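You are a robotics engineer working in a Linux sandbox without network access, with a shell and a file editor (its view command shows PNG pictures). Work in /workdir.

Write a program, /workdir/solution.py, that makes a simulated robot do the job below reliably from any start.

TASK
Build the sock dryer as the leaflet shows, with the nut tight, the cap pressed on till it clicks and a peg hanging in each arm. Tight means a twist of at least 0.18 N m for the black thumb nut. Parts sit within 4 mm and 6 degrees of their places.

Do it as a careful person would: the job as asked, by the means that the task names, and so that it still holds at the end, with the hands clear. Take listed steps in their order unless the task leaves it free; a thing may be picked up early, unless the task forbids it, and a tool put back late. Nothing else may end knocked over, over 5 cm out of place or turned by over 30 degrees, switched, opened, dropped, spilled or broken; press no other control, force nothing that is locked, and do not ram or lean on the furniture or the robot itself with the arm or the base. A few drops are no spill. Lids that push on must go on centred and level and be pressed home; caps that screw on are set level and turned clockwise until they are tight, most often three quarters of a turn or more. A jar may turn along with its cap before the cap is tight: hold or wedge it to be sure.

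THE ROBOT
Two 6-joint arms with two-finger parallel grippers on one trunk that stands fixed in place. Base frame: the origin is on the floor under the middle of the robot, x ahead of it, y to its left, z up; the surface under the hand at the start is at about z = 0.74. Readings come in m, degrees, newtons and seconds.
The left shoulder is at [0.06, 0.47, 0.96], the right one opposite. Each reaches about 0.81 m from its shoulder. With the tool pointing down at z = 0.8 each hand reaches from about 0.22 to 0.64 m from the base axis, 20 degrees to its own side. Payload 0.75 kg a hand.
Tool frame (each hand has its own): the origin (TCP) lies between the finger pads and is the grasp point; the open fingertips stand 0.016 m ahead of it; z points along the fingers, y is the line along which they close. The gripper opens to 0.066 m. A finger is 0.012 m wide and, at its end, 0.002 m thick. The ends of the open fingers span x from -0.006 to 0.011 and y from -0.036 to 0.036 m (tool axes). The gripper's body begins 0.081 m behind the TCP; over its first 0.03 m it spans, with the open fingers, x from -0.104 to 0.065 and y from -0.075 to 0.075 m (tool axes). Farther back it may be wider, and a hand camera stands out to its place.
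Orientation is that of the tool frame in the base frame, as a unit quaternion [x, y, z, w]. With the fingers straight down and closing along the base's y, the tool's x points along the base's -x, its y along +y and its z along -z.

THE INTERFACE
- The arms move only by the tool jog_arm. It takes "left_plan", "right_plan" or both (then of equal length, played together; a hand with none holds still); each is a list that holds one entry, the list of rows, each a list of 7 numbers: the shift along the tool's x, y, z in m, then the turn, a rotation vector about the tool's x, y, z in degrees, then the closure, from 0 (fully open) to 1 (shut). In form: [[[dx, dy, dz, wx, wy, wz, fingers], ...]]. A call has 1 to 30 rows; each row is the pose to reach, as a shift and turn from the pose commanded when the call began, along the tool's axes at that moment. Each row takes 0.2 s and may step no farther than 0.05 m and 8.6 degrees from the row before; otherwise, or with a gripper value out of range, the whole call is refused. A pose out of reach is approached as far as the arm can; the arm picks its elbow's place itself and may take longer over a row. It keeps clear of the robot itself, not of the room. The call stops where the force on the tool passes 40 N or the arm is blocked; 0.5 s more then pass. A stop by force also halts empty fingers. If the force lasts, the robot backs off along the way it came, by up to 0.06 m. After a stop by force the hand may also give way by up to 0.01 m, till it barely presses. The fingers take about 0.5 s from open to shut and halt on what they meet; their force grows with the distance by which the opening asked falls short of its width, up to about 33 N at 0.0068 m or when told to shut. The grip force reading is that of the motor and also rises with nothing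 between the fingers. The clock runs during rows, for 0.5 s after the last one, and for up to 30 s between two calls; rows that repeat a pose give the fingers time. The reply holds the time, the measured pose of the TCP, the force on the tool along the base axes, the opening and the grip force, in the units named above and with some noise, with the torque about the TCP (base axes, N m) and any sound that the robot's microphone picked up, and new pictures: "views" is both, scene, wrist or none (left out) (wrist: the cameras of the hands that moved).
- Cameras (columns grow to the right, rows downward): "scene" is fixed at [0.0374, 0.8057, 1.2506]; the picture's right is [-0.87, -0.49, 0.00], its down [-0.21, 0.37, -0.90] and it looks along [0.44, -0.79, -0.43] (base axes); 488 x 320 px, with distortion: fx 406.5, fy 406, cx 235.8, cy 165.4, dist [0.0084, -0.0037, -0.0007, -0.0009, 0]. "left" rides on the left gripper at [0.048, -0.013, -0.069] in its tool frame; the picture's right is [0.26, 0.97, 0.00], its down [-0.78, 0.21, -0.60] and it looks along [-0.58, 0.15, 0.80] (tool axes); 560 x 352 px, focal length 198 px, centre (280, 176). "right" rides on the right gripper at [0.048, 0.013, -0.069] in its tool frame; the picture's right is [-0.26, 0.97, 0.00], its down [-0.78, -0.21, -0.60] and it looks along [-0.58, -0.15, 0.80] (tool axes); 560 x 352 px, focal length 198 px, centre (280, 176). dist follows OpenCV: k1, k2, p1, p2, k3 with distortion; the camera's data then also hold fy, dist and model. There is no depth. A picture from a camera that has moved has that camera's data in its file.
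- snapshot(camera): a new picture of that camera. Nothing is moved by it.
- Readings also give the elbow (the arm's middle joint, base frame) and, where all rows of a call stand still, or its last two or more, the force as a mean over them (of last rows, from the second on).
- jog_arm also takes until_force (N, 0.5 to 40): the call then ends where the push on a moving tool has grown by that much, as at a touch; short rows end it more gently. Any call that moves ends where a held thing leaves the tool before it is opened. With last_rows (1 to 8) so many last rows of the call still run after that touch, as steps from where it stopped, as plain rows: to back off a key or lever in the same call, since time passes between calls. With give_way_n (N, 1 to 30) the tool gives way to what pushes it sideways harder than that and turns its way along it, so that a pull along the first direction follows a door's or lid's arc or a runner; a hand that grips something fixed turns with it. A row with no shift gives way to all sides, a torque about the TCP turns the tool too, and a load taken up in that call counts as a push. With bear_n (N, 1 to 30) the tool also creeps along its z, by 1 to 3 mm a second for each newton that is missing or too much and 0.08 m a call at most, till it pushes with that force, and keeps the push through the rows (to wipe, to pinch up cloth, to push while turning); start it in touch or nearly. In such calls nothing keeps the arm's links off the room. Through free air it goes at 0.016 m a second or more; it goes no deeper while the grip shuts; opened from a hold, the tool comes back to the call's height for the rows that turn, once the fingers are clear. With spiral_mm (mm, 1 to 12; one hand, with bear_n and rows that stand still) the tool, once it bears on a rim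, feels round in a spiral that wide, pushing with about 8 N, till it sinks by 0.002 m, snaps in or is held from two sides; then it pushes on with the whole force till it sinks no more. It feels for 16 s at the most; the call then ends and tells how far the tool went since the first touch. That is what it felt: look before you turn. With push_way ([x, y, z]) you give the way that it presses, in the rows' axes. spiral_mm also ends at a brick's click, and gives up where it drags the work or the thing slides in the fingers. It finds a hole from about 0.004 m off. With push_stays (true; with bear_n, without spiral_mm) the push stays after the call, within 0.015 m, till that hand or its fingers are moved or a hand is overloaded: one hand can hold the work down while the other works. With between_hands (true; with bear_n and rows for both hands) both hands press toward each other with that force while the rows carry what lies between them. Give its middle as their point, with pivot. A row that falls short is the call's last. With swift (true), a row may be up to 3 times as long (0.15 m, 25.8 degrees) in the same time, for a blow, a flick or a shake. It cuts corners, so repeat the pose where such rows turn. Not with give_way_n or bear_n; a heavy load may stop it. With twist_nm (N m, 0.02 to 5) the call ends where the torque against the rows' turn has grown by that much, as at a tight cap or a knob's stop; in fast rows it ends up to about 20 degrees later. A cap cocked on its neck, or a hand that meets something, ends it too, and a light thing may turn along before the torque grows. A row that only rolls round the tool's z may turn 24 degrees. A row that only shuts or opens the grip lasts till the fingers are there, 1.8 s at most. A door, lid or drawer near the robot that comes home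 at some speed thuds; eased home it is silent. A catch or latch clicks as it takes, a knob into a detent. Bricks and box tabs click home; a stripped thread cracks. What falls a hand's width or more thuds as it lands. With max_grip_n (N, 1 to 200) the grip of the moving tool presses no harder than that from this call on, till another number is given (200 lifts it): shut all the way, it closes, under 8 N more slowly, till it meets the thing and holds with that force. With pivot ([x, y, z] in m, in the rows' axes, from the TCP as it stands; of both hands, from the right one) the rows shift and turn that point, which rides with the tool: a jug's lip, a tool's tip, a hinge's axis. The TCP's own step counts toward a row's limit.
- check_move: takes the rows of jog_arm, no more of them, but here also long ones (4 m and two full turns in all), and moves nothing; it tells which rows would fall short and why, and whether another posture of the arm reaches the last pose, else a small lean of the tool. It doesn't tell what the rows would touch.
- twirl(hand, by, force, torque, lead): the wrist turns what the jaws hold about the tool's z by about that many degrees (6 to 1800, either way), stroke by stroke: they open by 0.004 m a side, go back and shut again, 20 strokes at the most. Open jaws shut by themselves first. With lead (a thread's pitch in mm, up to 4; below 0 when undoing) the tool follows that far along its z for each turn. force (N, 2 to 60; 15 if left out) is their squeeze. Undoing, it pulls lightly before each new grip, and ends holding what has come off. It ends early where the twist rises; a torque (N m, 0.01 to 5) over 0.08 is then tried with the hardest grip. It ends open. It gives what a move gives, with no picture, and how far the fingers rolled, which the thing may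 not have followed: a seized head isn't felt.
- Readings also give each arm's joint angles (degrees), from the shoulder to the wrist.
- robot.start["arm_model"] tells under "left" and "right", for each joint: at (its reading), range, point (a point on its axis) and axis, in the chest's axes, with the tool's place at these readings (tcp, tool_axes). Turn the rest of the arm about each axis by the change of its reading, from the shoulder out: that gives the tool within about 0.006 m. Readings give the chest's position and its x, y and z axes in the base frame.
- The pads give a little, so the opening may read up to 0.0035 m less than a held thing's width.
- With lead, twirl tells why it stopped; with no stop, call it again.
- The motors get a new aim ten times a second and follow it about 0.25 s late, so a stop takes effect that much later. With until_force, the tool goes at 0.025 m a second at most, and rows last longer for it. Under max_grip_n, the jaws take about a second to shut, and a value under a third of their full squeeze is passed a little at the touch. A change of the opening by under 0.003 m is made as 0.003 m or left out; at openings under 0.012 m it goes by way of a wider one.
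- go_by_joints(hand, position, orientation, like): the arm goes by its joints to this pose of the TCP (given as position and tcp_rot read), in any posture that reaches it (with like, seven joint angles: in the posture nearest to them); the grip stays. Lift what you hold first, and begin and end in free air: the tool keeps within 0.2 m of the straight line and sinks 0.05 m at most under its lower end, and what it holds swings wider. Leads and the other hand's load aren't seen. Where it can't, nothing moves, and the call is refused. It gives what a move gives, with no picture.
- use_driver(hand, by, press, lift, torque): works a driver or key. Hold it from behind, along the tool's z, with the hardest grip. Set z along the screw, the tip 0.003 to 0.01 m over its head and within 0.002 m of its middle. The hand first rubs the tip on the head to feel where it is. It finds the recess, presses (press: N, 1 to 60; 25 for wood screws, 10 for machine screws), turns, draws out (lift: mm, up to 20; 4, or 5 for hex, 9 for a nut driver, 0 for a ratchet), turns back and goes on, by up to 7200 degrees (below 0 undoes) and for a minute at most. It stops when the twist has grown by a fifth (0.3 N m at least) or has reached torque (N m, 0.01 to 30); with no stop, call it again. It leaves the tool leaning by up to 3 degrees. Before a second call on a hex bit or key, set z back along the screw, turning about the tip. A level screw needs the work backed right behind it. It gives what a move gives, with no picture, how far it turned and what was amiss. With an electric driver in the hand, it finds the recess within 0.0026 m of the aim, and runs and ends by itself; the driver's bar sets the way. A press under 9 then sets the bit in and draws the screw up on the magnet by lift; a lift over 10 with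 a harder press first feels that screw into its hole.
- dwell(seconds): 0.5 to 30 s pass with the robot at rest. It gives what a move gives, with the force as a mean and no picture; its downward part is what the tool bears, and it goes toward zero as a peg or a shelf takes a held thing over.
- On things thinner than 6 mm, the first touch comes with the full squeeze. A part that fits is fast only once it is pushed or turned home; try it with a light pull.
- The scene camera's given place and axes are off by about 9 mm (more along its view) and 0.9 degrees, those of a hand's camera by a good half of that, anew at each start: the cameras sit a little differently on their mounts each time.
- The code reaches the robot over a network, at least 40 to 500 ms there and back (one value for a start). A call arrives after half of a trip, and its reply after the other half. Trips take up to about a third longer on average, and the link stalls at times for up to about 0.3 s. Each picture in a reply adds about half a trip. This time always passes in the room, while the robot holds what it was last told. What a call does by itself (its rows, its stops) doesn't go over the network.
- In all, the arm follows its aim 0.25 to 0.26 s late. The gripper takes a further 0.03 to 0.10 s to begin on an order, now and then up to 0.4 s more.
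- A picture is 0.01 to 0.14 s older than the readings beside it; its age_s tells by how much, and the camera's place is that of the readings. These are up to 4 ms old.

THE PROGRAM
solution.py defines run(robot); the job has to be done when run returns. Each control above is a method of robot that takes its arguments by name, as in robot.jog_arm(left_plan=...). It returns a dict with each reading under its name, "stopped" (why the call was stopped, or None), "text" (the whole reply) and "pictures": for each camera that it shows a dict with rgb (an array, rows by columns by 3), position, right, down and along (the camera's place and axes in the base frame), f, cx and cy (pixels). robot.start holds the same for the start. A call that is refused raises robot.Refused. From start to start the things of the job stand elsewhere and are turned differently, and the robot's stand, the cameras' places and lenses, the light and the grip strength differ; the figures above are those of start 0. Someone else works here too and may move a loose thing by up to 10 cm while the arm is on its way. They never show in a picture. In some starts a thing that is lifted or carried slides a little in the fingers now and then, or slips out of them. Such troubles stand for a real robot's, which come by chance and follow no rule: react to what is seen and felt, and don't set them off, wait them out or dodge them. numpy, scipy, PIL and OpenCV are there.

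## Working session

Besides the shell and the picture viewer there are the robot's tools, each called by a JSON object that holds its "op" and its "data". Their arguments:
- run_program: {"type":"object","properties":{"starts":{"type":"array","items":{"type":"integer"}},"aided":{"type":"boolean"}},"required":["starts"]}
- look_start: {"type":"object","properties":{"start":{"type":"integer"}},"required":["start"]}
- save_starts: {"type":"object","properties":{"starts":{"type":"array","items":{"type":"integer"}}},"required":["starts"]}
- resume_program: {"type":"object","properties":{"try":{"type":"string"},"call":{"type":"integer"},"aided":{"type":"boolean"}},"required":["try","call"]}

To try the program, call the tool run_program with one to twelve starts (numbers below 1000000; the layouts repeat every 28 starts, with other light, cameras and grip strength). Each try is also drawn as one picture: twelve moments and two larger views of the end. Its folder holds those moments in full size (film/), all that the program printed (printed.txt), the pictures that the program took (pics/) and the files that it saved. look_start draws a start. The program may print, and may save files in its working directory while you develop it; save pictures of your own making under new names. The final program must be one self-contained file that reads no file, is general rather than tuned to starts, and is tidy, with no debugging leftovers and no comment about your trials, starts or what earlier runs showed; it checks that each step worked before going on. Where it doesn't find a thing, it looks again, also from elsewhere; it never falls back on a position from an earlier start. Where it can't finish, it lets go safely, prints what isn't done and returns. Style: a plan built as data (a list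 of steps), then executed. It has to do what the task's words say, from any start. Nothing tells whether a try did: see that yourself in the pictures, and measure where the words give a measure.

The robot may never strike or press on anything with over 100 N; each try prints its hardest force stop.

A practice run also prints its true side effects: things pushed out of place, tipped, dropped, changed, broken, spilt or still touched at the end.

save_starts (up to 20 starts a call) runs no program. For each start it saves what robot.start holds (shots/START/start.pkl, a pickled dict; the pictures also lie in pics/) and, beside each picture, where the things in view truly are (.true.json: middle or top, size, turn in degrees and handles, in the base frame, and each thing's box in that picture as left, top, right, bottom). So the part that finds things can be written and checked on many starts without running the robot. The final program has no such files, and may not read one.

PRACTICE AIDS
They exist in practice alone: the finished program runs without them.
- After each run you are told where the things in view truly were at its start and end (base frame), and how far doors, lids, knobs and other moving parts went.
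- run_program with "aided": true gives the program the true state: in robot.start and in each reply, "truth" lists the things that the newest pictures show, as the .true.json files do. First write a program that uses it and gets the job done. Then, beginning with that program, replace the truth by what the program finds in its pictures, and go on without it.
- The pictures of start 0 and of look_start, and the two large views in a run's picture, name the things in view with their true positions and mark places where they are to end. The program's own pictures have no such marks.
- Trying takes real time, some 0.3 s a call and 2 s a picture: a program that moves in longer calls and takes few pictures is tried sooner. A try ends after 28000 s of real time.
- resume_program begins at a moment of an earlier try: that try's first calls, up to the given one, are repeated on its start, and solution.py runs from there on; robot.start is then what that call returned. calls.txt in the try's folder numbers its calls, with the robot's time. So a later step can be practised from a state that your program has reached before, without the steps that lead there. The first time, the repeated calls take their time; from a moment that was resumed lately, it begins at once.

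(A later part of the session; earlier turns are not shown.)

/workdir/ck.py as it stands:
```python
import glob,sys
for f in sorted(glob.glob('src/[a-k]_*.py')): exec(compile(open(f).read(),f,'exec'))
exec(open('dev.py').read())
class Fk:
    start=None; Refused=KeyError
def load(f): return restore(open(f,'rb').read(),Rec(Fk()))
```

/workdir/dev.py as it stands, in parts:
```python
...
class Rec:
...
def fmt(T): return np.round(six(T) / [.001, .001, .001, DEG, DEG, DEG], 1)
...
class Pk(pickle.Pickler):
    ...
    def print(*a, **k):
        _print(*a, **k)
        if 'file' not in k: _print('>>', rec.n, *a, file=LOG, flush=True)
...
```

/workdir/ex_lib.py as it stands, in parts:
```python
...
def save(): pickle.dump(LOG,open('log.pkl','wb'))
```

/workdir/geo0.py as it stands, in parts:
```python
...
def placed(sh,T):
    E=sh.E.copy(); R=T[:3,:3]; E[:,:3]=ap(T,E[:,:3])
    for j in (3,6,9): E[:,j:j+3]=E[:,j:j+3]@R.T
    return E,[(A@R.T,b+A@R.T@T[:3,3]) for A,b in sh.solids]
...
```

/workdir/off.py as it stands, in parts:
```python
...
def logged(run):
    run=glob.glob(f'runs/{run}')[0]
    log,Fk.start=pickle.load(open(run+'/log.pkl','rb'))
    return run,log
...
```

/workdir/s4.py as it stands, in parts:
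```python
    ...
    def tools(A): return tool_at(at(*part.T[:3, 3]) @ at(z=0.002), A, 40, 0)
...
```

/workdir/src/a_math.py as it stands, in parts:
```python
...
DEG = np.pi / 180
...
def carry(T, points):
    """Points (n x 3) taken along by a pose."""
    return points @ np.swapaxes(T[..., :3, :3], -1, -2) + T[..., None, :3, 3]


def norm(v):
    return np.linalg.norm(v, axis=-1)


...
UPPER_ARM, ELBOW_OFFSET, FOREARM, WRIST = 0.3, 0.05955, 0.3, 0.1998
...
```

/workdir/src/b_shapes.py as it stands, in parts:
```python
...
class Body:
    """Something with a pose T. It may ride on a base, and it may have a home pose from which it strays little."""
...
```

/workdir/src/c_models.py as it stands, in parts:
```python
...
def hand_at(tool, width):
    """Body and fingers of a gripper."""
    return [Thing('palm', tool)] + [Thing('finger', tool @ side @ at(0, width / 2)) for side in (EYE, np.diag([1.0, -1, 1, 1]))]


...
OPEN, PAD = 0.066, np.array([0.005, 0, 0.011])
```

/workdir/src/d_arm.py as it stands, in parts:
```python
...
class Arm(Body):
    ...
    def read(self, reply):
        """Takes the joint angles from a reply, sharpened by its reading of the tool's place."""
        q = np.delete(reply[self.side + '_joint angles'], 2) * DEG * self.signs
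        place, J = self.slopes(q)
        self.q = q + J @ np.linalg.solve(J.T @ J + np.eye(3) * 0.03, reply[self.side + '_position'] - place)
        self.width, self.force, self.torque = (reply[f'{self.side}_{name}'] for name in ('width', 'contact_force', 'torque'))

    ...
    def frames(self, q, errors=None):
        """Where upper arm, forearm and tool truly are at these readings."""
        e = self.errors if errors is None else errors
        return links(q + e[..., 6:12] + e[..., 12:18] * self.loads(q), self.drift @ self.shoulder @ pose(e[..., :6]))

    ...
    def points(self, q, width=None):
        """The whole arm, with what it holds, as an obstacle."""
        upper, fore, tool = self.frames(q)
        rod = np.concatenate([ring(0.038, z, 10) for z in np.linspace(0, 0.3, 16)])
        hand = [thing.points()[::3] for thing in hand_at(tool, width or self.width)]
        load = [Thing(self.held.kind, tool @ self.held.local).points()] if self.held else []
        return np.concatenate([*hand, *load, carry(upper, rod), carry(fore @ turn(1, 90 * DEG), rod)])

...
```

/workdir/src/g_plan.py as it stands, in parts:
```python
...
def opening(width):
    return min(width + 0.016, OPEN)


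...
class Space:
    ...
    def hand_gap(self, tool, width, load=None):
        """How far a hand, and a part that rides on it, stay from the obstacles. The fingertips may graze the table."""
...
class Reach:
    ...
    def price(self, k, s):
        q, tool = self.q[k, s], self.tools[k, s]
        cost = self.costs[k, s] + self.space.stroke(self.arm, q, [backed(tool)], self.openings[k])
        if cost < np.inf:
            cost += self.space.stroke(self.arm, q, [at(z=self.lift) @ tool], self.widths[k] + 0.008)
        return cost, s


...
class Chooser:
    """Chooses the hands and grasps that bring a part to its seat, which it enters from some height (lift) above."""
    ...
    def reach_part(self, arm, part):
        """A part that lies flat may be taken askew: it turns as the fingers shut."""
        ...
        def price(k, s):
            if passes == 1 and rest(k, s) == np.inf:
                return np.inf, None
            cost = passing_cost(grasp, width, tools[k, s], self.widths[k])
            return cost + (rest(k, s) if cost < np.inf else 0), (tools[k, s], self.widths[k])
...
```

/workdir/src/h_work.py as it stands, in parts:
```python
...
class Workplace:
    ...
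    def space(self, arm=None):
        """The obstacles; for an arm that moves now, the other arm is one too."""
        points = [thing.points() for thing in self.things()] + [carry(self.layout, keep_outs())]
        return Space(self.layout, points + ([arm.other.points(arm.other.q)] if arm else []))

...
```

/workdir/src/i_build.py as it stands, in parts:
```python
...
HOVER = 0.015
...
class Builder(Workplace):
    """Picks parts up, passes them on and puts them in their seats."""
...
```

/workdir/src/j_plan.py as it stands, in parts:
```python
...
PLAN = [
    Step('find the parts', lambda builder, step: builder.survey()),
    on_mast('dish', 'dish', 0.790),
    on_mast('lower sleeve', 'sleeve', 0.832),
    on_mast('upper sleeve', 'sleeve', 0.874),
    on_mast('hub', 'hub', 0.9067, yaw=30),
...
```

```bash
cd /workdir; export OMP_NUM_THREADS=1 OPENBLAS_NUM_THREADS=1; cat > t32.py <<'E'
from off import *
out=[]
for run in ('026_start0','026_start4','026_start17'):
    d,log=logged(run); b=Builder(Rec(Fk()))
    for n,name,kw,r in log:
        if name!='jog_arm': continue
        for a in b.arms:
            if a.side+'_plan' in kw:
                a.read(r); u,f,t=a.frames(a.q); w=carry(f,np.array([[FOREARM,0,0]]))[0]
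                P=np.concatenate([x.points() for x in hand_at(t,.066)]); i=np.argmin(norm(P[:,:2]))
                out.append((norm(w[:2]),run,n,a.side[0],np.round(w,3),np.round(P[i],3),np.round(a.q[0]/DEG),any('reach' in k for k in r)))
out.sort(key=lambda o:o[0]); last=None
for o in out[:60]:
    if last is None or norm(o[4]-last)>.01 or o[-1]: print(round(o[0],3),*o[1:])
    last=o[4]
E
python3 t32.py; python3 - <<'E'
from PIL import Image
Image.open('/workdir/runs/026_start0/film/09_2009s.png').resize((976,640)).save('/workdir/v/a.png')
E
```

```text
0.089 026_start0 459 r [ 0.075 -0.048  0.956] [ 0.047 -0.016  0.953] 88.0 True
0.115 026_start4 430 r [0.113 0.023 1.033] [0.066 0.014 1.015] 84.0 False
0.132 026_start4 436 r [0.132 0.01  1.02 ] [0.085 0.002 1.   ] 82.0 False
0.138 026_start0 464 r [0.103 0.093 0.997] [0.079 0.056 1.025] 86.0 False
0.149 026_start4 437 r [0.149 0.012 1.   ] [0.102 0.003 0.98 ] 80.0 False
0.155 026_start0 469 r [0.13  0.084 0.988] [0.106 0.046 1.013] 83.0 False
0.165 026_start0 472 r [0.143 0.083 0.975] [0.109 0.064 0.973] 81.0 False
0.191 026_start0 967 l [ 0.175 -0.078  0.979] [ 0.129 -0.053  0.973] -78.0 True
0.205 026_start4 367 r [0.205 0.012 1.092] [0.143 0.022 0.987] 73.0 False
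0.205 026_start0 829 l [0.175 0.107 0.953] [0.145 0.013 0.903] -72.0 False
0.206 026_start4 363 r [0.205 0.011 1.092] [0.143 0.022 0.988] 73.0 False
0.206 026_start0 828 l [0.175 0.107 0.953] [0.145 0.013 0.903] -72.0 False
0.211 026_start0 827 l [0.2   0.069 0.932] [0.151 0.076 0.918] -71.0 False
0.214 026_start4 368 r [0.214 0.003 1.07 ] [0.154 0.014 0.965] 72.0 False
0.218 026_start17 516 l [ 0.218 -0.004  0.927] [ 0.176 -0.011  0.898] -72.0 False
0.223 026_start4 369 r [0.223 0.001 1.047] [0.163 0.012 0.941] 71.0 False
0.229 026_start17 696 l [ 0.227 -0.036  1.002] [ 0.176 -0.045  0.997] -72.0 False
0.23 026_start0 1810 l [ 0.223 -0.055  1.043] [ 0.177 -0.011  0.954] -73.0 False
0.238 026_start0 631 r [ 0.227 -0.07   0.971] [ 0.198 -0.033  0.949] 67.0 False
0.239 026_start4 450 l [ 0.232 -0.061  1.005] [ 0.196 -0.033  0.979] -72.0 False
0.248 026_start0 1762 r [ 0.246 -0.027  1.035] [0.181 0.023 0.945] 67.0 False
0.252 026_start4 616 r [ 0.223 -0.116  1.051] [ 0.171 -0.115  1.051] 65.0 False
0.256 026_start0 551 l [ 0.254 -0.031  1.022] [ 0.209 -0.022  0.997] -69.0 False
0.256 026_start4 739 r [ 0.253 -0.041  1.041] [ 0.202 -0.033  0.944] 66.0 False
0.258 026_start0 630 r [ 0.243 -0.087  1.047] [ 0.213 -0.069  1.029] 65.0 False
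0.259 026_start4 1158 l [0.253 0.055 0.933] [0.21  0.041 0.908] -65.0 False
0.261 026_start17 515 l [ 0.259 -0.033  0.923] [ 0.216 -0.041  0.894] -68.0 False
0.261 026_start4 449 l [ 0.259 -0.028  1.073] [ 0.22  -0.058  1.056] -68.0 False
0.263 026_start4 617 r [ 0.238 -0.111  1.035] [ 0.187 -0.109  1.035] 64.0 False
0.266 026_start0 969 l [ 0.263 -0.04   0.965] [ 0.217 -0.062  0.962] -68.0 False
0.267 026_start4 362 l [0.195 0.182 0.874] [0.132 0.047 0.89 ] -65.0 False
0.267 026_start0 1337 l [ 0.264 -0.039  0.965] [ 0.218 -0.062  0.962] -68.0 False
0.268 026_start4 373 l [0.195 0.184 0.872] [0.131 0.049 0.888] -65.0 False
0.269 026_start4 618 r [ 0.248 -0.104  1.013] [ 0.196 -0.102  1.013] 63.0 False
0.269 026_start17 552 r [0.269 0.004 0.927] [0.243 0.019 0.956] 66.0 False
0.271 026_start4 619 r [ 0.25  -0.104  1.013] [ 0.198 -0.102  1.014] 63.0 False
0.271 026_start17 437 l [ 0.265 -0.055  0.962] [ 0.24  -0.039  0.987] -69.0 False
0.271 026_start17 438 l [ 0.265 -0.055  0.936] [ 0.241 -0.035  0.962] -69.0 False
0.28 026_start4 598 r [ 0.228 -0.161  0.934] [ 0.202 -0.126  0.907] 61.0 False
```

```bash
cd /workdir; export OMP_NUM_THREADS=1 OPENBLAS_NUM_THREADS=1; cat > t33.py <<'E'
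from off import *
b=load('runs/026_start17/ck_09.pkl'); step=PLAN[9]; seat=Body(step.seat,b.placed['hub'])
part=[t for t in b.loose if t.kind=='arm'][0]; print(fmt(part.T), np.round(part.T[:3,:3],2))
c=Chooser(b.space(),b.arms,'arm',seat.T,step.depth+HOVER); arm=b.arms[0]
holds,R=c.reach_part(arm,part)
for k,s in zip(*np.nonzero(R.costs<np.inf)):
    T=R.tools[k,s]; print(k,s,c.widths[k],np.round(carry(c.tools[k],PAD[None])[0],3),np.round(T[:3,2],2),round(R.costs[k,s],1),np.round(R.q[k,s]/DEG),round(1000*c.space.hand_gap(T,opening(c.widths[k])),1),R.price(k,s)[0])
print(len(c.tools),[(np.round(np.degrees(np.arctan2(t[1,2],t[0,2]))),np.round(np.degrees(np.arccos(-t[2,2])))) for t,w in zip(c.tools,c.widths) if w>.02][::2])
E
python3 t33.py | cut -c1-600 | head -50
```

```text
[701.5 135.5 747.6  -8.8   6.9  82.2] [[ 0.13 -0.99 -0.01]
 [ 0.98  0.13  0.18]
 [-0.18 -0.03  0.98]]
176 4 0.0264 [0.041 0.    0.011] [ 0.54 -0.32 -0.78] 3.7 [-24.  68.  41.  -5.  33.   5.] -1.9 inf
178 2 0.0264 [0.041 0.    0.011] [ 0.6  -0.54 -0.59] 2.4 [-20.  65.  56. -65.  21.  75.] -9.4 inf
284 [(np.float64(45.0), np.float64(15.0)), (np.float64(135.0), np.float64(15.0)), (np.float64(135.0), np.float64(30.0)), (np.float64(135.0), np.float64(45.0)), (np.float64(135.0), np.float64(60.0)), (np.float64(135.0), np.float64(75.0)), (np.float64(180.0), np.float64(15.0)), (np.float64(180.0), np.float64(30.0)), (np.float64(180.0), np.float64(45.0)), (np.float64(180.0), np.float64(60.0)), (np.float64(180.0), np.float64(75.0)), (np.float64(-135.0), np.float64(15.0)), (np.float64(-135.0), np.float64(30.0)), (np.float64(-135.0), np.float64(45.0)), (np.float64(-135.0), np.float64(60.0)), (np.flo
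```

```bash
cd /workdir; export OMP_NUM_THREADS=1 OPENBLAS_NUM_THREADS=1; python3 - <<'E'
from off import *
d,log=logged('026_start0')
for n in list(range(1316,1336))+[1299,1300,1301,1302]:
    r=log[n-1][3]; print(n,log[n-1][1],r.get('right_torque'),r.get('right_contact_force'),r.get('right_mean force'),r.get('right_grip_force'))
for run in ('026_start0','026_start4','026_start17'):
    d,log=logged(run); print(run,max(r.get('left_grip_force',0) for *_,r in log),max(r.get('right_grip_force',0) for *_,r in log))
E
cat runs/026_start0/printed.txt | tail -5; head -c 600 runs/026_start0/calls.txt
```

```text
1316 jog_arm [-0.06, 0.01, 0.02] [-0.1, 0.3, 0.9] [0.43, 0.62, 0.09] 0.1
1317 jog_arm [0.0, -0.08, -0.02] [-3.4, -2.8, -0.8] None 0.1
1318 jog_arm [-0.14, -0.21, -0.08] [-3.1, -0.6, 0.5] [-2.04, -1.19, -0.33] 19.4
1319 jog_arm [0.21, 0.1, 0.11] [4.8, 3.3, 1.3] None 19.3
1320 jog_arm [0.15, 0.11, 0.12] [3.0, 2.1, 0.7] None 19.5
1321 jog_arm [0.21, 0.05, 0.06] [-2.5, -3.3, 1.2] None 18.8
1322 jog_arm [0.12, 0.05, 0.2] [-1.6, -1.2, 0.7] None 19.5
1323 jog_arm [0.13, -0.09, 0.21] [-3.6, -3.4, 0.0] None 19.4
1324 jog_arm [0.3, 0.07, 0.22] [-3.2, -3.1, -0.5] None 19.4
1325 jog_arm [-0.02, 0.2, 0.24] [-1.7, -2.7, 3.5] None 19.6
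1326 jog_arm [0.11, -0.02, 0.25] [-1.0, -1.8, 0.0] None 19.4
1327 jog_arm [0.2, -0.07, 0.29] [-3.0, -2.5, -0.6] None 19.6
1328 dwell [0.12, 0.03, 0.24] [-2.4, -3.1, -0.2] [-2.72, -3.04, 0.08] 19.6
1329 jog_arm [0.2, -0.05, 0.34] [-3.1, -3.8, -0.5] None 19.7
1330 dwell [0.1, 0.02, 0.25] [-2.6, -2.7, -0.3] [-2.84, -3.32, -0.11] 19.5
1331 jog_arm [-0.01, -0.09, 0.28] [-0.8, -1.5, 0.5] None 19.6
1332 jog_arm [0.13, -0.05, 0.38] [-1.4, -4.1, -0.2] None 19.5
1333 dwell [-0.16, -0.01, 0.29] [-1.9, -2.5, -0.3] [-2.23, -2.38, 0.02] 19.7
1334 jog_arm [0.11, -0.01, 0.07] [2.4, 2.2, 0.5] None 18.8
1335 jog_arm [-0.02, -0.01, 0.01] [1.2, 1.2, -0.1] [1.72, 1.7, 0.19] 0.1
1299 jog_arm [-0.22, 0.15, -0.06] [4.9, 5.1, 4.2] None 19.9
1300 jog_arm [-0.04, 0.0, -0.01] [0.0, 0.2, 0.2] [-0.04, 0.01, -0.17] 0.1
1301 jog_arm [0.0, -0.07, -0.03] [-3.2, -2.4, -2.2] None 0.1
1302 jog_arm [-0.08, -0.07, 0.01] [-2.1, -1.3, -0.3] [-1.56, -1.19, -0.14] 19.6
026_start0 33.9 33.9
026_start4 33.8 33.8
026_start17 25.9 25.9
cap: no cap can be taken
cap: no cap can be taken
cap: no cap can be taken
cap: no cap can be taken
FAILED 14 cap
1 0.8 s go_by_joints
2 1.8 s jog_arm
3 2.6 s go_by_joints
4 4.0 s jog_arm
5 6.4 s jog_arm
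6 7.6 s jog_arm
7 8.7 s dwell
8 8.8 s snapshot
9 11.3 s jog_arm
10 12.4 s dwell
11 12.5 s snapshot
12 15.2 s jog_arm
13 16.3 s dwell
14 16.4 s snapshot
15 23.1 s jog_arm
16 25.3 s jog_arm
17 26.4 s dwell
18 26.5 s snapshot
19 30.1 s jog_arm
20 31.2 s dwell
21 31.4 s snapshot
22 34.4 s jog_arm
23 35.8 s jog_arm
24 36.9 s dwell
25 37.0 s snapshot
26 39.5 s jog_arm
27 40.6 s dwell
28 40.7 s snapshot
29 43.4 s jog_arm
30 44.5 s dwell
31 44.6 s snapshot
32 51.2 s jog_arm
33 53.5 s jog_arm
34 54.6 s dwell
35 54
```

```bash
cd /workdir && ls && wc -l src/*.py && cat src/a_math.py src/b_shapes.py src/c_models.py
```

```text
ba0.pkl
ck.py
ck_h014.pkl
ck_n019.pkl
conv.py
dev.py
ex6.py
ex7.py
ex_lib.py
geo0.py
kin0.py
lg.py
lib1.py
mk.py
model0.py
mont.py
o1.txt
o2.txt
off.py
old
pics
pv.py
replay.py
runs
s1.py
s2.py
s3.py
s4.py
s5.py
s6.py
s7.py
sh.py
shots
solution.py
src
start0
t10.py
t11.py
t12.py
t13.py
t14.py
t15.py
t16.py
t17.py
t18.py
t19.py
t20.py
t21.py
t22.py
t23.py
t24.py
t25.py
t26.py
t27.py
t28.py
t29.py
t30.py
t31.py
t32.py
t33.py
t8.py
t9.py
tab.py
v
  128 src/a_math.py
  152 src/b_shapes.py
   75 src/c_models.py
  222 src/d_arm.py
  219 src/e_vision.py
  156 src/f_search.py
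  351 src/g_plan.py
  192 src/h_work.py
  304 src/i_build.py
   60 src/j_plan.py
 1859 total
from collections import namedtuple
from functools import cache, cached_property

import cv2
import numpy as np
from scipy.linalg import block_diag
from scipy.ndimage import uniform_filter
from scipy.sparse.csgraph import dijkstra
from scipy.spatial.transform import Rotation

DEG = np.pi / 180
EYE = np.eye(4)


# ---------------------------------------------------------------- poses (4 x 4, or stacks of them)

def turn(axis, angle):
    """Rotation about x, y or z (0, 1, 2)."""
    angle = np.asarray(angle, float)
    T = np.tile(EYE, angle.shape + (1, 1))
    i, j = (axis + 1) % 3, (axis + 2) % 3
    T[..., i, i] = T[..., j, j] = np.cos(angle)
    T[..., j, i] = np.sin(angle)
    T[..., i, j] = -T[..., j, i]
    return T


def at(x=0.0, y=0.0, z=0.0):
    """Translation."""
    p = np.stack(np.broadcast_arrays(x, y, z), -1)
    T = np.tile(EYE, p.shape[:-1] + (1, 1))
    T[..., :3, 3] = p
    return T


def pose(six):
    """Pose from a shift and a rotation vector."""
    six = np.asarray(six, float)
    T = at(six[..., 0], six[..., 1], six[..., 2])
    T[..., :3, :3] = Rotation.from_rotvec(six[..., 3:].reshape(-1, 3)).as_matrix().reshape(six.shape[:-1] + (3, 3))
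    return T


def six(T):
    """Shift and rotation vector of a pose."""
    w = Rotation.from_matrix(T[..., :3, :3].reshape(-1, 3, 3)).as_rotvec()
    return np.concatenate([T[..., :3, 3], w.reshape(T.shape[:-2] + (3,))], -1)


def inv(T):
    return np.linalg.inv(T)


def carry(T, points):
    """Points (n x 3) taken along by a pose."""
    return points @ np.swapaxes(T[..., :3, :3], -1, -2) + T[..., None, :3, 3]


def norm(v):
    return np.linalg.norm(v, axis=-1)


def apart(A, B):
    """Distance and angle between two poses."""
    d = six(inv(A) @ B)
    return norm(d[..., :3]), norm(d[..., 3:])


def near(A, B, distance, degrees):
    shift, angle = apart(A, B)
    return shift < distance and angle < degrees * DEG


def about(points, T):
    """The motion T, made about some points in place of the origin."""
    shift = at(*np.moveaxis(points, -1, 0))
    return shift @ T @ inv(shift)


def blend(A, B, count):
    """Poses along the straight way from A (left out) to B."""
    return A @ pose(np.linspace(0, 1, count + 1)[1:, None] * six(inv(A) @ B))


def wrap(angle, period=2 * np.pi):
    return (angle + period / 2) % period - period / 2


def ramp(x, zero, one):
    return np.clip((x - zero) / (one - zero), 0, 1)


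def grid(*axes):
    """All combinations of the given values, one array for each."""
    return [a.ravel() for a in np.meshgrid(*axes, indexing='ij')]


# ---------------------------------------------------------------- kinematics

UPPER_ARM, ELBOW_OFFSET, FOREARM, WRIST = 0.3, 0.05955, 0.3, 0.1998
LOW = np.array([-175, -104, 2, -175, -105, -175]) * DEG
HIGH = np.array([175, 70, 178, 175, 122, 175]) * DEG
FLANGE = at(WRIST) @ turn(1, 90 * DEG)
DOWN = turn(1, 180 * DEG)


def links(q, shoulder):
    """Frames of upper arm, forearm and tool."""
    upper = shoulder @ turn(2, q[..., 0]) @ turn(1, q[..., 1])
    fore = upper @ at(ELBOW_OFFSET, 0, UPPER_ARM) @ turn(1, q[..., 2] - 90 * DEG)
    tool = fore @ at(FOREARM) @ turn(0, q[..., 3]) @ turn(1, q[..., 4]) @ turn(0, q[..., 5]) @ FLANGE
    return upper, fore, tool


def joints_for(tool, shoulder):
    """Both postures of the wrist that reach a pose (nan where it is out of reach)."""
    W = inv(shoulder) @ tool @ inv(FLANGE)
    x, y, z = np.moveaxis(W[..., :3, 3], -1, 0)
    r, upper = np.hypot(x, y), np.hypot(UPPER_ARM, ELBOW_OFFSET)
    d = np.hypot(r, z)
    cosine = (upper ** 2 + d ** 2 - FOREARM ** 2) / (2 * upper * d)
    lean = np.arctan2(r, z) - np.arccos(np.where(abs(cosine) < 1, cosine, np.nan))
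    pitch = np.arctan2(upper * np.cos(lean) - z, r - upper * np.sin(lean))
    waist, lift = np.arctan2(y, x), lean - np.arctan2(ELBOW_OFFSET, UPPER_ARM)
    M = turn(1, -pitch) @ turn(2, -waist) @ W
    bend = np.arccos(np.clip(M[..., 0, 0], -1, 1))
    return np.stack([np.stack([waist, lift, pitch + 90 * DEG - lift, np.arctan2(s * M[..., 1, 0], -s * M[..., 2, 0]),
                               s * bend, np.arctan2(s * M[..., 0, 1], s * M[..., 0, 2])], -1) for s in (1, -1)])


# ---------------------------------------------------------------- shapes

ROOM = 0.03


def ring(radius, z, corners=36, x=0.0, y=0.0, start=0.0):
    a = start + np.arange(corners) * 2 * np.pi / corners
    return np.c_[x + radius * np.cos(a), y + radius * np.sin(a), np.full(corners, z)]


def oblong(x0, x1, y0, y1, z):
    return np.array([[x0, y0, z], [x1, y0, z], [x1, y1, z], [x0, y1, z]], float)


def unit(v):
    return v / norm(v)[..., None]


def along(a, b, step):
    """Evenly spread points between a and b."""
    count = int(norm(b - a) / step + 0.37) + 1
    return a + (b - a) * ((np.arange(count) + 0.5) / count)[:, None]


def depth_in(solids, points):
    """How far each point lies inside each convex solid (below 0: outside)."""
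    planes = solids.reshape(-1, 4).astype(np.float32)
    heights = planes[:, :3] @ points.T.astype(np.float32) + planes[:, 3:]
    return -heights.reshape(solids.shape[:2] + (-1,)).max(1).T


class Shape:
    """Edge samples (point, direction, two face normals, smooth?), skin samples (point, normal) and convex solids."""

    def __init__(self, step, colour=None):
        self.step, self.colour = step, colour
        self.edges, self.skin, self.solids, self.balls, self.corners = [], [], [], [], []

    def line(self, a, b, normal, other, smooth=False):
        self.edges += [[*p, *unit(b - a), *normal, *other, smooth] for p in along(a, b, self.step)]

    def hole(self, outline, up=1):
        for a, b in zip(outline, np.roll(outline, -1, 0)):
            self.line(a, b, (0, 0, up), (0, 0, up))
        return self

    def loft(self, low, high, rims=(True, True), sides=True, solid=True):
        """A convex body between two level outlines."""
        count, middle = len(low), (low + high) / 2
        out = unit(np.cross(np.roll(middle, -1, 0) - middle, high - low))
        for i in range(count):
            j = (i + 1) % count
            for outline, up, drawn in zip((low, high), (-1, 1), rims):
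                if drawn:
                    self.line(outline[i], outline[j], (0, 0, up), out[i])
            if sides:
                self.line(low[i], high[i], out[i - 1], out[i], count >= 12)
            for a, b in zip(along(low[i], high[i], 0.005), along(low[j], low[j] + high[i] - low[i], 0.005)):
                if count < 16 or i % 2:
                    self.skin += [[*p, *out[i]] for p in along(a, b, 0.005)]
        if solid:
            few = slice(None, None, max(1, count // 12))
            normals = np.r_[out[few], [[0, 0, -1], [0, 0, 1]]]
            planes = np.c_[normals, -(normals * np.r_[low[few], low[:1], high[:1]]).sum(1)]
            planes[:-2, 3] += 0.03 * norm(low[0] - low.mean(0)) * (count >= 12)
            self.solids.append(planes[np.arange(14) % len(planes)])
            self.corners += [*low[few], *high[few]]
            self.balls.append([*middle.mean(0), norm(np.r_[low, high] - middle.mean(0)).max()])
            for outline, up in ((low, -1), (high, 1)):
                x, y = grid(*[along(outline[:, k].min()[None], outline[:, k].max()[None], 0.005)[:, 0] for k in (0, 1)])
                face = np.c_[x, y, np.full(len(x), outline[0, 2])]
                self.skin += [[*p, 0, 0, up] for p in face[depth_in(self.solids[-1][None], face)[:, 0] > -1e-4]]
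        return self

    def box(self, x0, x1, y0, y1, z0, z1, **options):
        return self.loft(oblong(x0, x1, y0, y1, z0), oblong(x0, x1, y0, y1, z1), **options)

    def post(self, radius, z0, z1, corners=36, x=0.0, **options):
        return self.loft(ring(radius, z0, corners, x), ring(radius, z1, corners, x), **options)

    def done(self, bores=()):
        """Drops the samples that lie inside the body or over a bore (x, radius)."""
        for name in ('edges', 'skin', 'solids', 'balls', 'corners'):
            setattr(self, name, np.array(getattr(self, name), float))
        points, split = self.edges[:, :3], 4e-4 * (self.edges[:, 6:9] - self.edges[:, 9:12])
        buried = np.maximum(depth_in(self.solids, points + split), depth_in(self.solids, points - split)).max(1)
        self.edges = self.edges[(buried < 1e-4) | (self.edges[:, 12] > 0)]
        keep = depth_in(self.solids, self.skin[:, :3] + 5e-4 * self.skin[:, 3:]).max(1) < 0
        for x, radius in bores:
            keep &= np.hypot(self.skin[:, 0] - x, self.skin[:, 1]) > radius
        self.skin = self.skin[keep]
        return self

    @cached_property
    def field(self):
        low, high = self.corners.min(0) - ROOM, self.corners.max(0) + ROOM
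        cell = norm(high - low) / 150
        axes = [np.arange(a, b, cell) for a, b in zip(low, high)]
        depth = [depth_in(self.solids, np.transpose(grid([x], *axes[1:]))).max(1) for x in axes[0]]
        return low.astype(np.float32), np.float32(1 / cell), -np.reshape(depth, [len(a) for a in axes])

    def distance(self, points):
        """How near the nearest of these points comes to the shape, up to ROOM (below 0: inside)."""
        low, scale, values = self.field
        cells = (points - low) * scale + 0.5
        cells = cells[((cells >= 0) & (cells < values.shape)).all(1)].astype(np.int32)
        return values[tuple(cells.T)].min(initial=ROOM)


class Body:
    """Something with a pose T. It may ride on a base, and it may have a home pose from which it strays little."""
    base = home = None

    def __init__(self, local, base=None):
        self.local, self.base = local, base

    @property
    def T(self):
        return self.base.T @ self.local if self.base else self.local

    @property
    def place(self):
        return self.T[:3, 3]

    def ride(self, base):
        self.local, self.base = inv(base.T) @ self.T if base else self.T, base
        return self

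    def chain(self):
        return [self] + (self.base.chain() if self.base else [])


class Thing(Body):
    """A body with a shape."""

    def __init__(self, kind, local, base=None):
        super().__init__(local, base)
        self.kind, self.shape, self.rating = kind, SHAPES[kind], 0

    def skin(self):
        return np.c_[carry(self.T, self.shape.skin[:, :3]), self.shape.skin[:, 3:] @ self.T[:3, :3].T]

    def points(self):
        return carry(self.T, np.r_[self.shape.skin[:, :3], self.shape.corners])

    def solids(self):
        return self.shape.solids @ inv(self.T)

    def balls(self):
        return np.c_[carry(self.T, self.shape.balls[:, :3]), self.shape.balls[:, 3]]


# ---------------------------------------------------------------- the parts and the gripper

TABLE, BOARD = 0.740, 0.749
BOARD_SPAN = (-0.195, 0.1345, -0.44, 0.4395)
BASE_RADIUS, BASE_TOP, HEXAGON_TOP, MAST_TOP = 0.071, 0.761, 0.926, 0.971
SOCKET, TENON, RING = 0.020, -0.051, 0.041


def make_parts():
    """Board, rim and mast have their origin under the mast, the parts at their middle."""
    board = Shape(0.008).box(*BOARD_SPAN, TABLE, BOARD, rims=(False, True), sides=False)
    board.skin = []
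    for x in (0.0161, 0.0681):
        board.box(x - 0.004, x + 0.004, 0.1554, 0.4245, BOARD, 0.7696, rims=(False, True))
    board.box(0.0582, 0.0922, -0.4352, -0.1502, 0.7995, 0.8065)
    for y in (-0.4352, -0.158):
        board.box(0.0582, 0.0922, y, y + 0.0078, BOARD, 0.7995, rims=(False, False))

    rim = Shape(0.008).box(*BOARD_SPAN, TABLE, BOARD, rims=(False, True), sides=False).hole(ring(BASE_RADIUS, BASE_TOP, 60)[::-1])

    mast = Shape(0.004).post(BASE_RADIUS, BOARD, BASE_TOP, 60, rims=(False, True)).post(0.0068, 0.769, 0.924, 6, rims=(False, False))
    mast.loft(ring(BASE_RADIUS, BASE_TOP, 12), ring(0.01, 0.769, 12), rims=(False, False), sides=False)
    mast.post(0.0039, 0.928, MAST_TOP, 12, rims=(False, True))

    dish = Shape(0.003, 'teal').loft(ring(0.0395, -0.021, 60), ring(0.046, -0.0011, 60), solid=False).hole(ring(0.0427, -0.0011, 60))
    dish.post(0.0395, -0.021, -0.0164, 60, rims=(False, False), sides=False).hole(ring(0.0394, -0.0164, 60))
    for a in np.arange(12) * 30 * DEG:
        wall = [carry(turn(2, a), oblong(r - 0.003, r - 0.001, -0.26 * r, 0.26 * r, z)) for r, z in ((0.0415, -0.0164), (0.045, -0.0011))]
        dish.loft(*wall, rims=(False, False), sides=False)
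    dish.post(0.0127, -0.0164, 0.021, rims=(False, True)).hole(ring(0.007, 0.021, 24)).hole(ring(0.007, -0.021, 24), -1)

    sleeve = Shape(0.003, 'white').post(0.013, -0.021, 0.021).hole(ring(0.007, 0.021, 24)).hole(ring(0.007, -0.021, 24), -1)

    hub = Shape(0.003, 'teal').post(0.029, -0.0117, 0.0117, 48)
    hub.hole(ring(0.0069, 0.0117, 6, start=30 * DEG)).hole(ring(0.0069, -0.0117, 6, start=30 * DEG), -1)
    for a in np.arange(6) * 60 * DEG:
        hub.hole(carry(turn(2, a), oblong(SOCKET - 0.0045, SOCKET + 0.0045, -0.0045, 0.0045, 0.0117)))

    arm = Shape(0.003, 'white').box(-0.055, 0.03, -0.0046, 0.0046, 0.0031, 0.016).box(-0.055, -0.047, -0.0043, 0.0043, -0.0145, 0.0031)
    arm.post(0.0132, 0.0031, 0.016, x=RING).hole(ring(0.0074, 0.016, 24, RING)).hole(ring(0.0074, 0.0031, 24, RING), -1)

    disc = Shape(0.003, 'yellow').post(0.0271, -0.0047, 0.0047, 48).hole(ring(0.0042, 0.0047, 16)).hole(ring(0.0042, -0.0047, 16), -1)

    nut = Shape(0.003, 'black').post(0.0156, -0.0018, 0.008).post(0.0075, -0.008, -0.0018, rims=(True, False)).hole(ring(0.004, 0.008, 16))

    cap = Shape(0.003, 'teal').post(0.0085, -0.010, 0.004, rims=(True, False)).loft(ring(0.0085, 0.004), ring(0.005, 0.01), rims=(False, True))

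    peg = Shape(0.003, 'pink').post(0.011, 0.018, 0.0287).box(-0.0054, 0.0054, -0.0036, 0.0036, -0.018, 0.018, rims=(False, False))
    peg.loft(oblong(-0.0038, 0.0038, -0.0036, 0.0036, -0.03), oblong(-0.0054, 0.0054, -0.0036, 0.0036, -0.018), rims=(True, False))

    return dict(board=board.done(), rim=rim.done(), mast=mast.done(), dish=dish.done([(0, 0.008)]), sleeve=sleeve.done([(0, 0.008)]),
                hub=hub.done([(0, 0.008)]), arm=arm.done([(RING, 0.008)]), disc=disc.done([(0, 0.005)]),
                nut=nut.done([(0, 0.005)]), cap=cap.done(), peg=peg.done())


def make_hand():
    """One finger (its inner face at y = 0) and the gripper's body, in the tool frame."""
    tip, waist = oblong(-0.001, 0.011, 0, 0.002, 0.016), oblong(-0.013, 0.025, 0.004, 0.021, -0.04)
    bulge, root = oblong(-0.016, 0.034, 0.004, 0.026, -0.05), oblong(-0.018, 0.034, 0.005, 0.027, -0.063)
    finger = Shape(0.02).loft(waist, tip).loft(bulge, waist).loft(root, bulge).box(-0.018, 0.025, 0.005, 0.027, -0.081, -0.063)
    body = Shape(0.02).box(-0.026, 0.03, -0.075, 0.075, -0.124, -0.081).box(-0.032, 0.032, -0.032, 0.032, -0.225, -0.124)
    body.box(-0.104, -0.026, -0.024, 0.024, -0.14, -0.094).box(0.03, 0.065, -0.025, 0.025, -0.09, -0.064)
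    return dict(finger=finger.done(), palm=body.done())


def hand_at(tool, width):
    """Body and fingers of a gripper."""
    return [Thing('palm', tool)] + [Thing('finger', tool @ side @ at(0, width / 2)) for side in (EYE, np.diag([1.0, -1, 1, 1]))]


SHAPES = make_parts() | make_hand()
FINGER, PALM = SHAPES['finger'], SHAPES['palm']
OPEN, PAD = 0.066, np.array([0.005, 0, 0.011])
```

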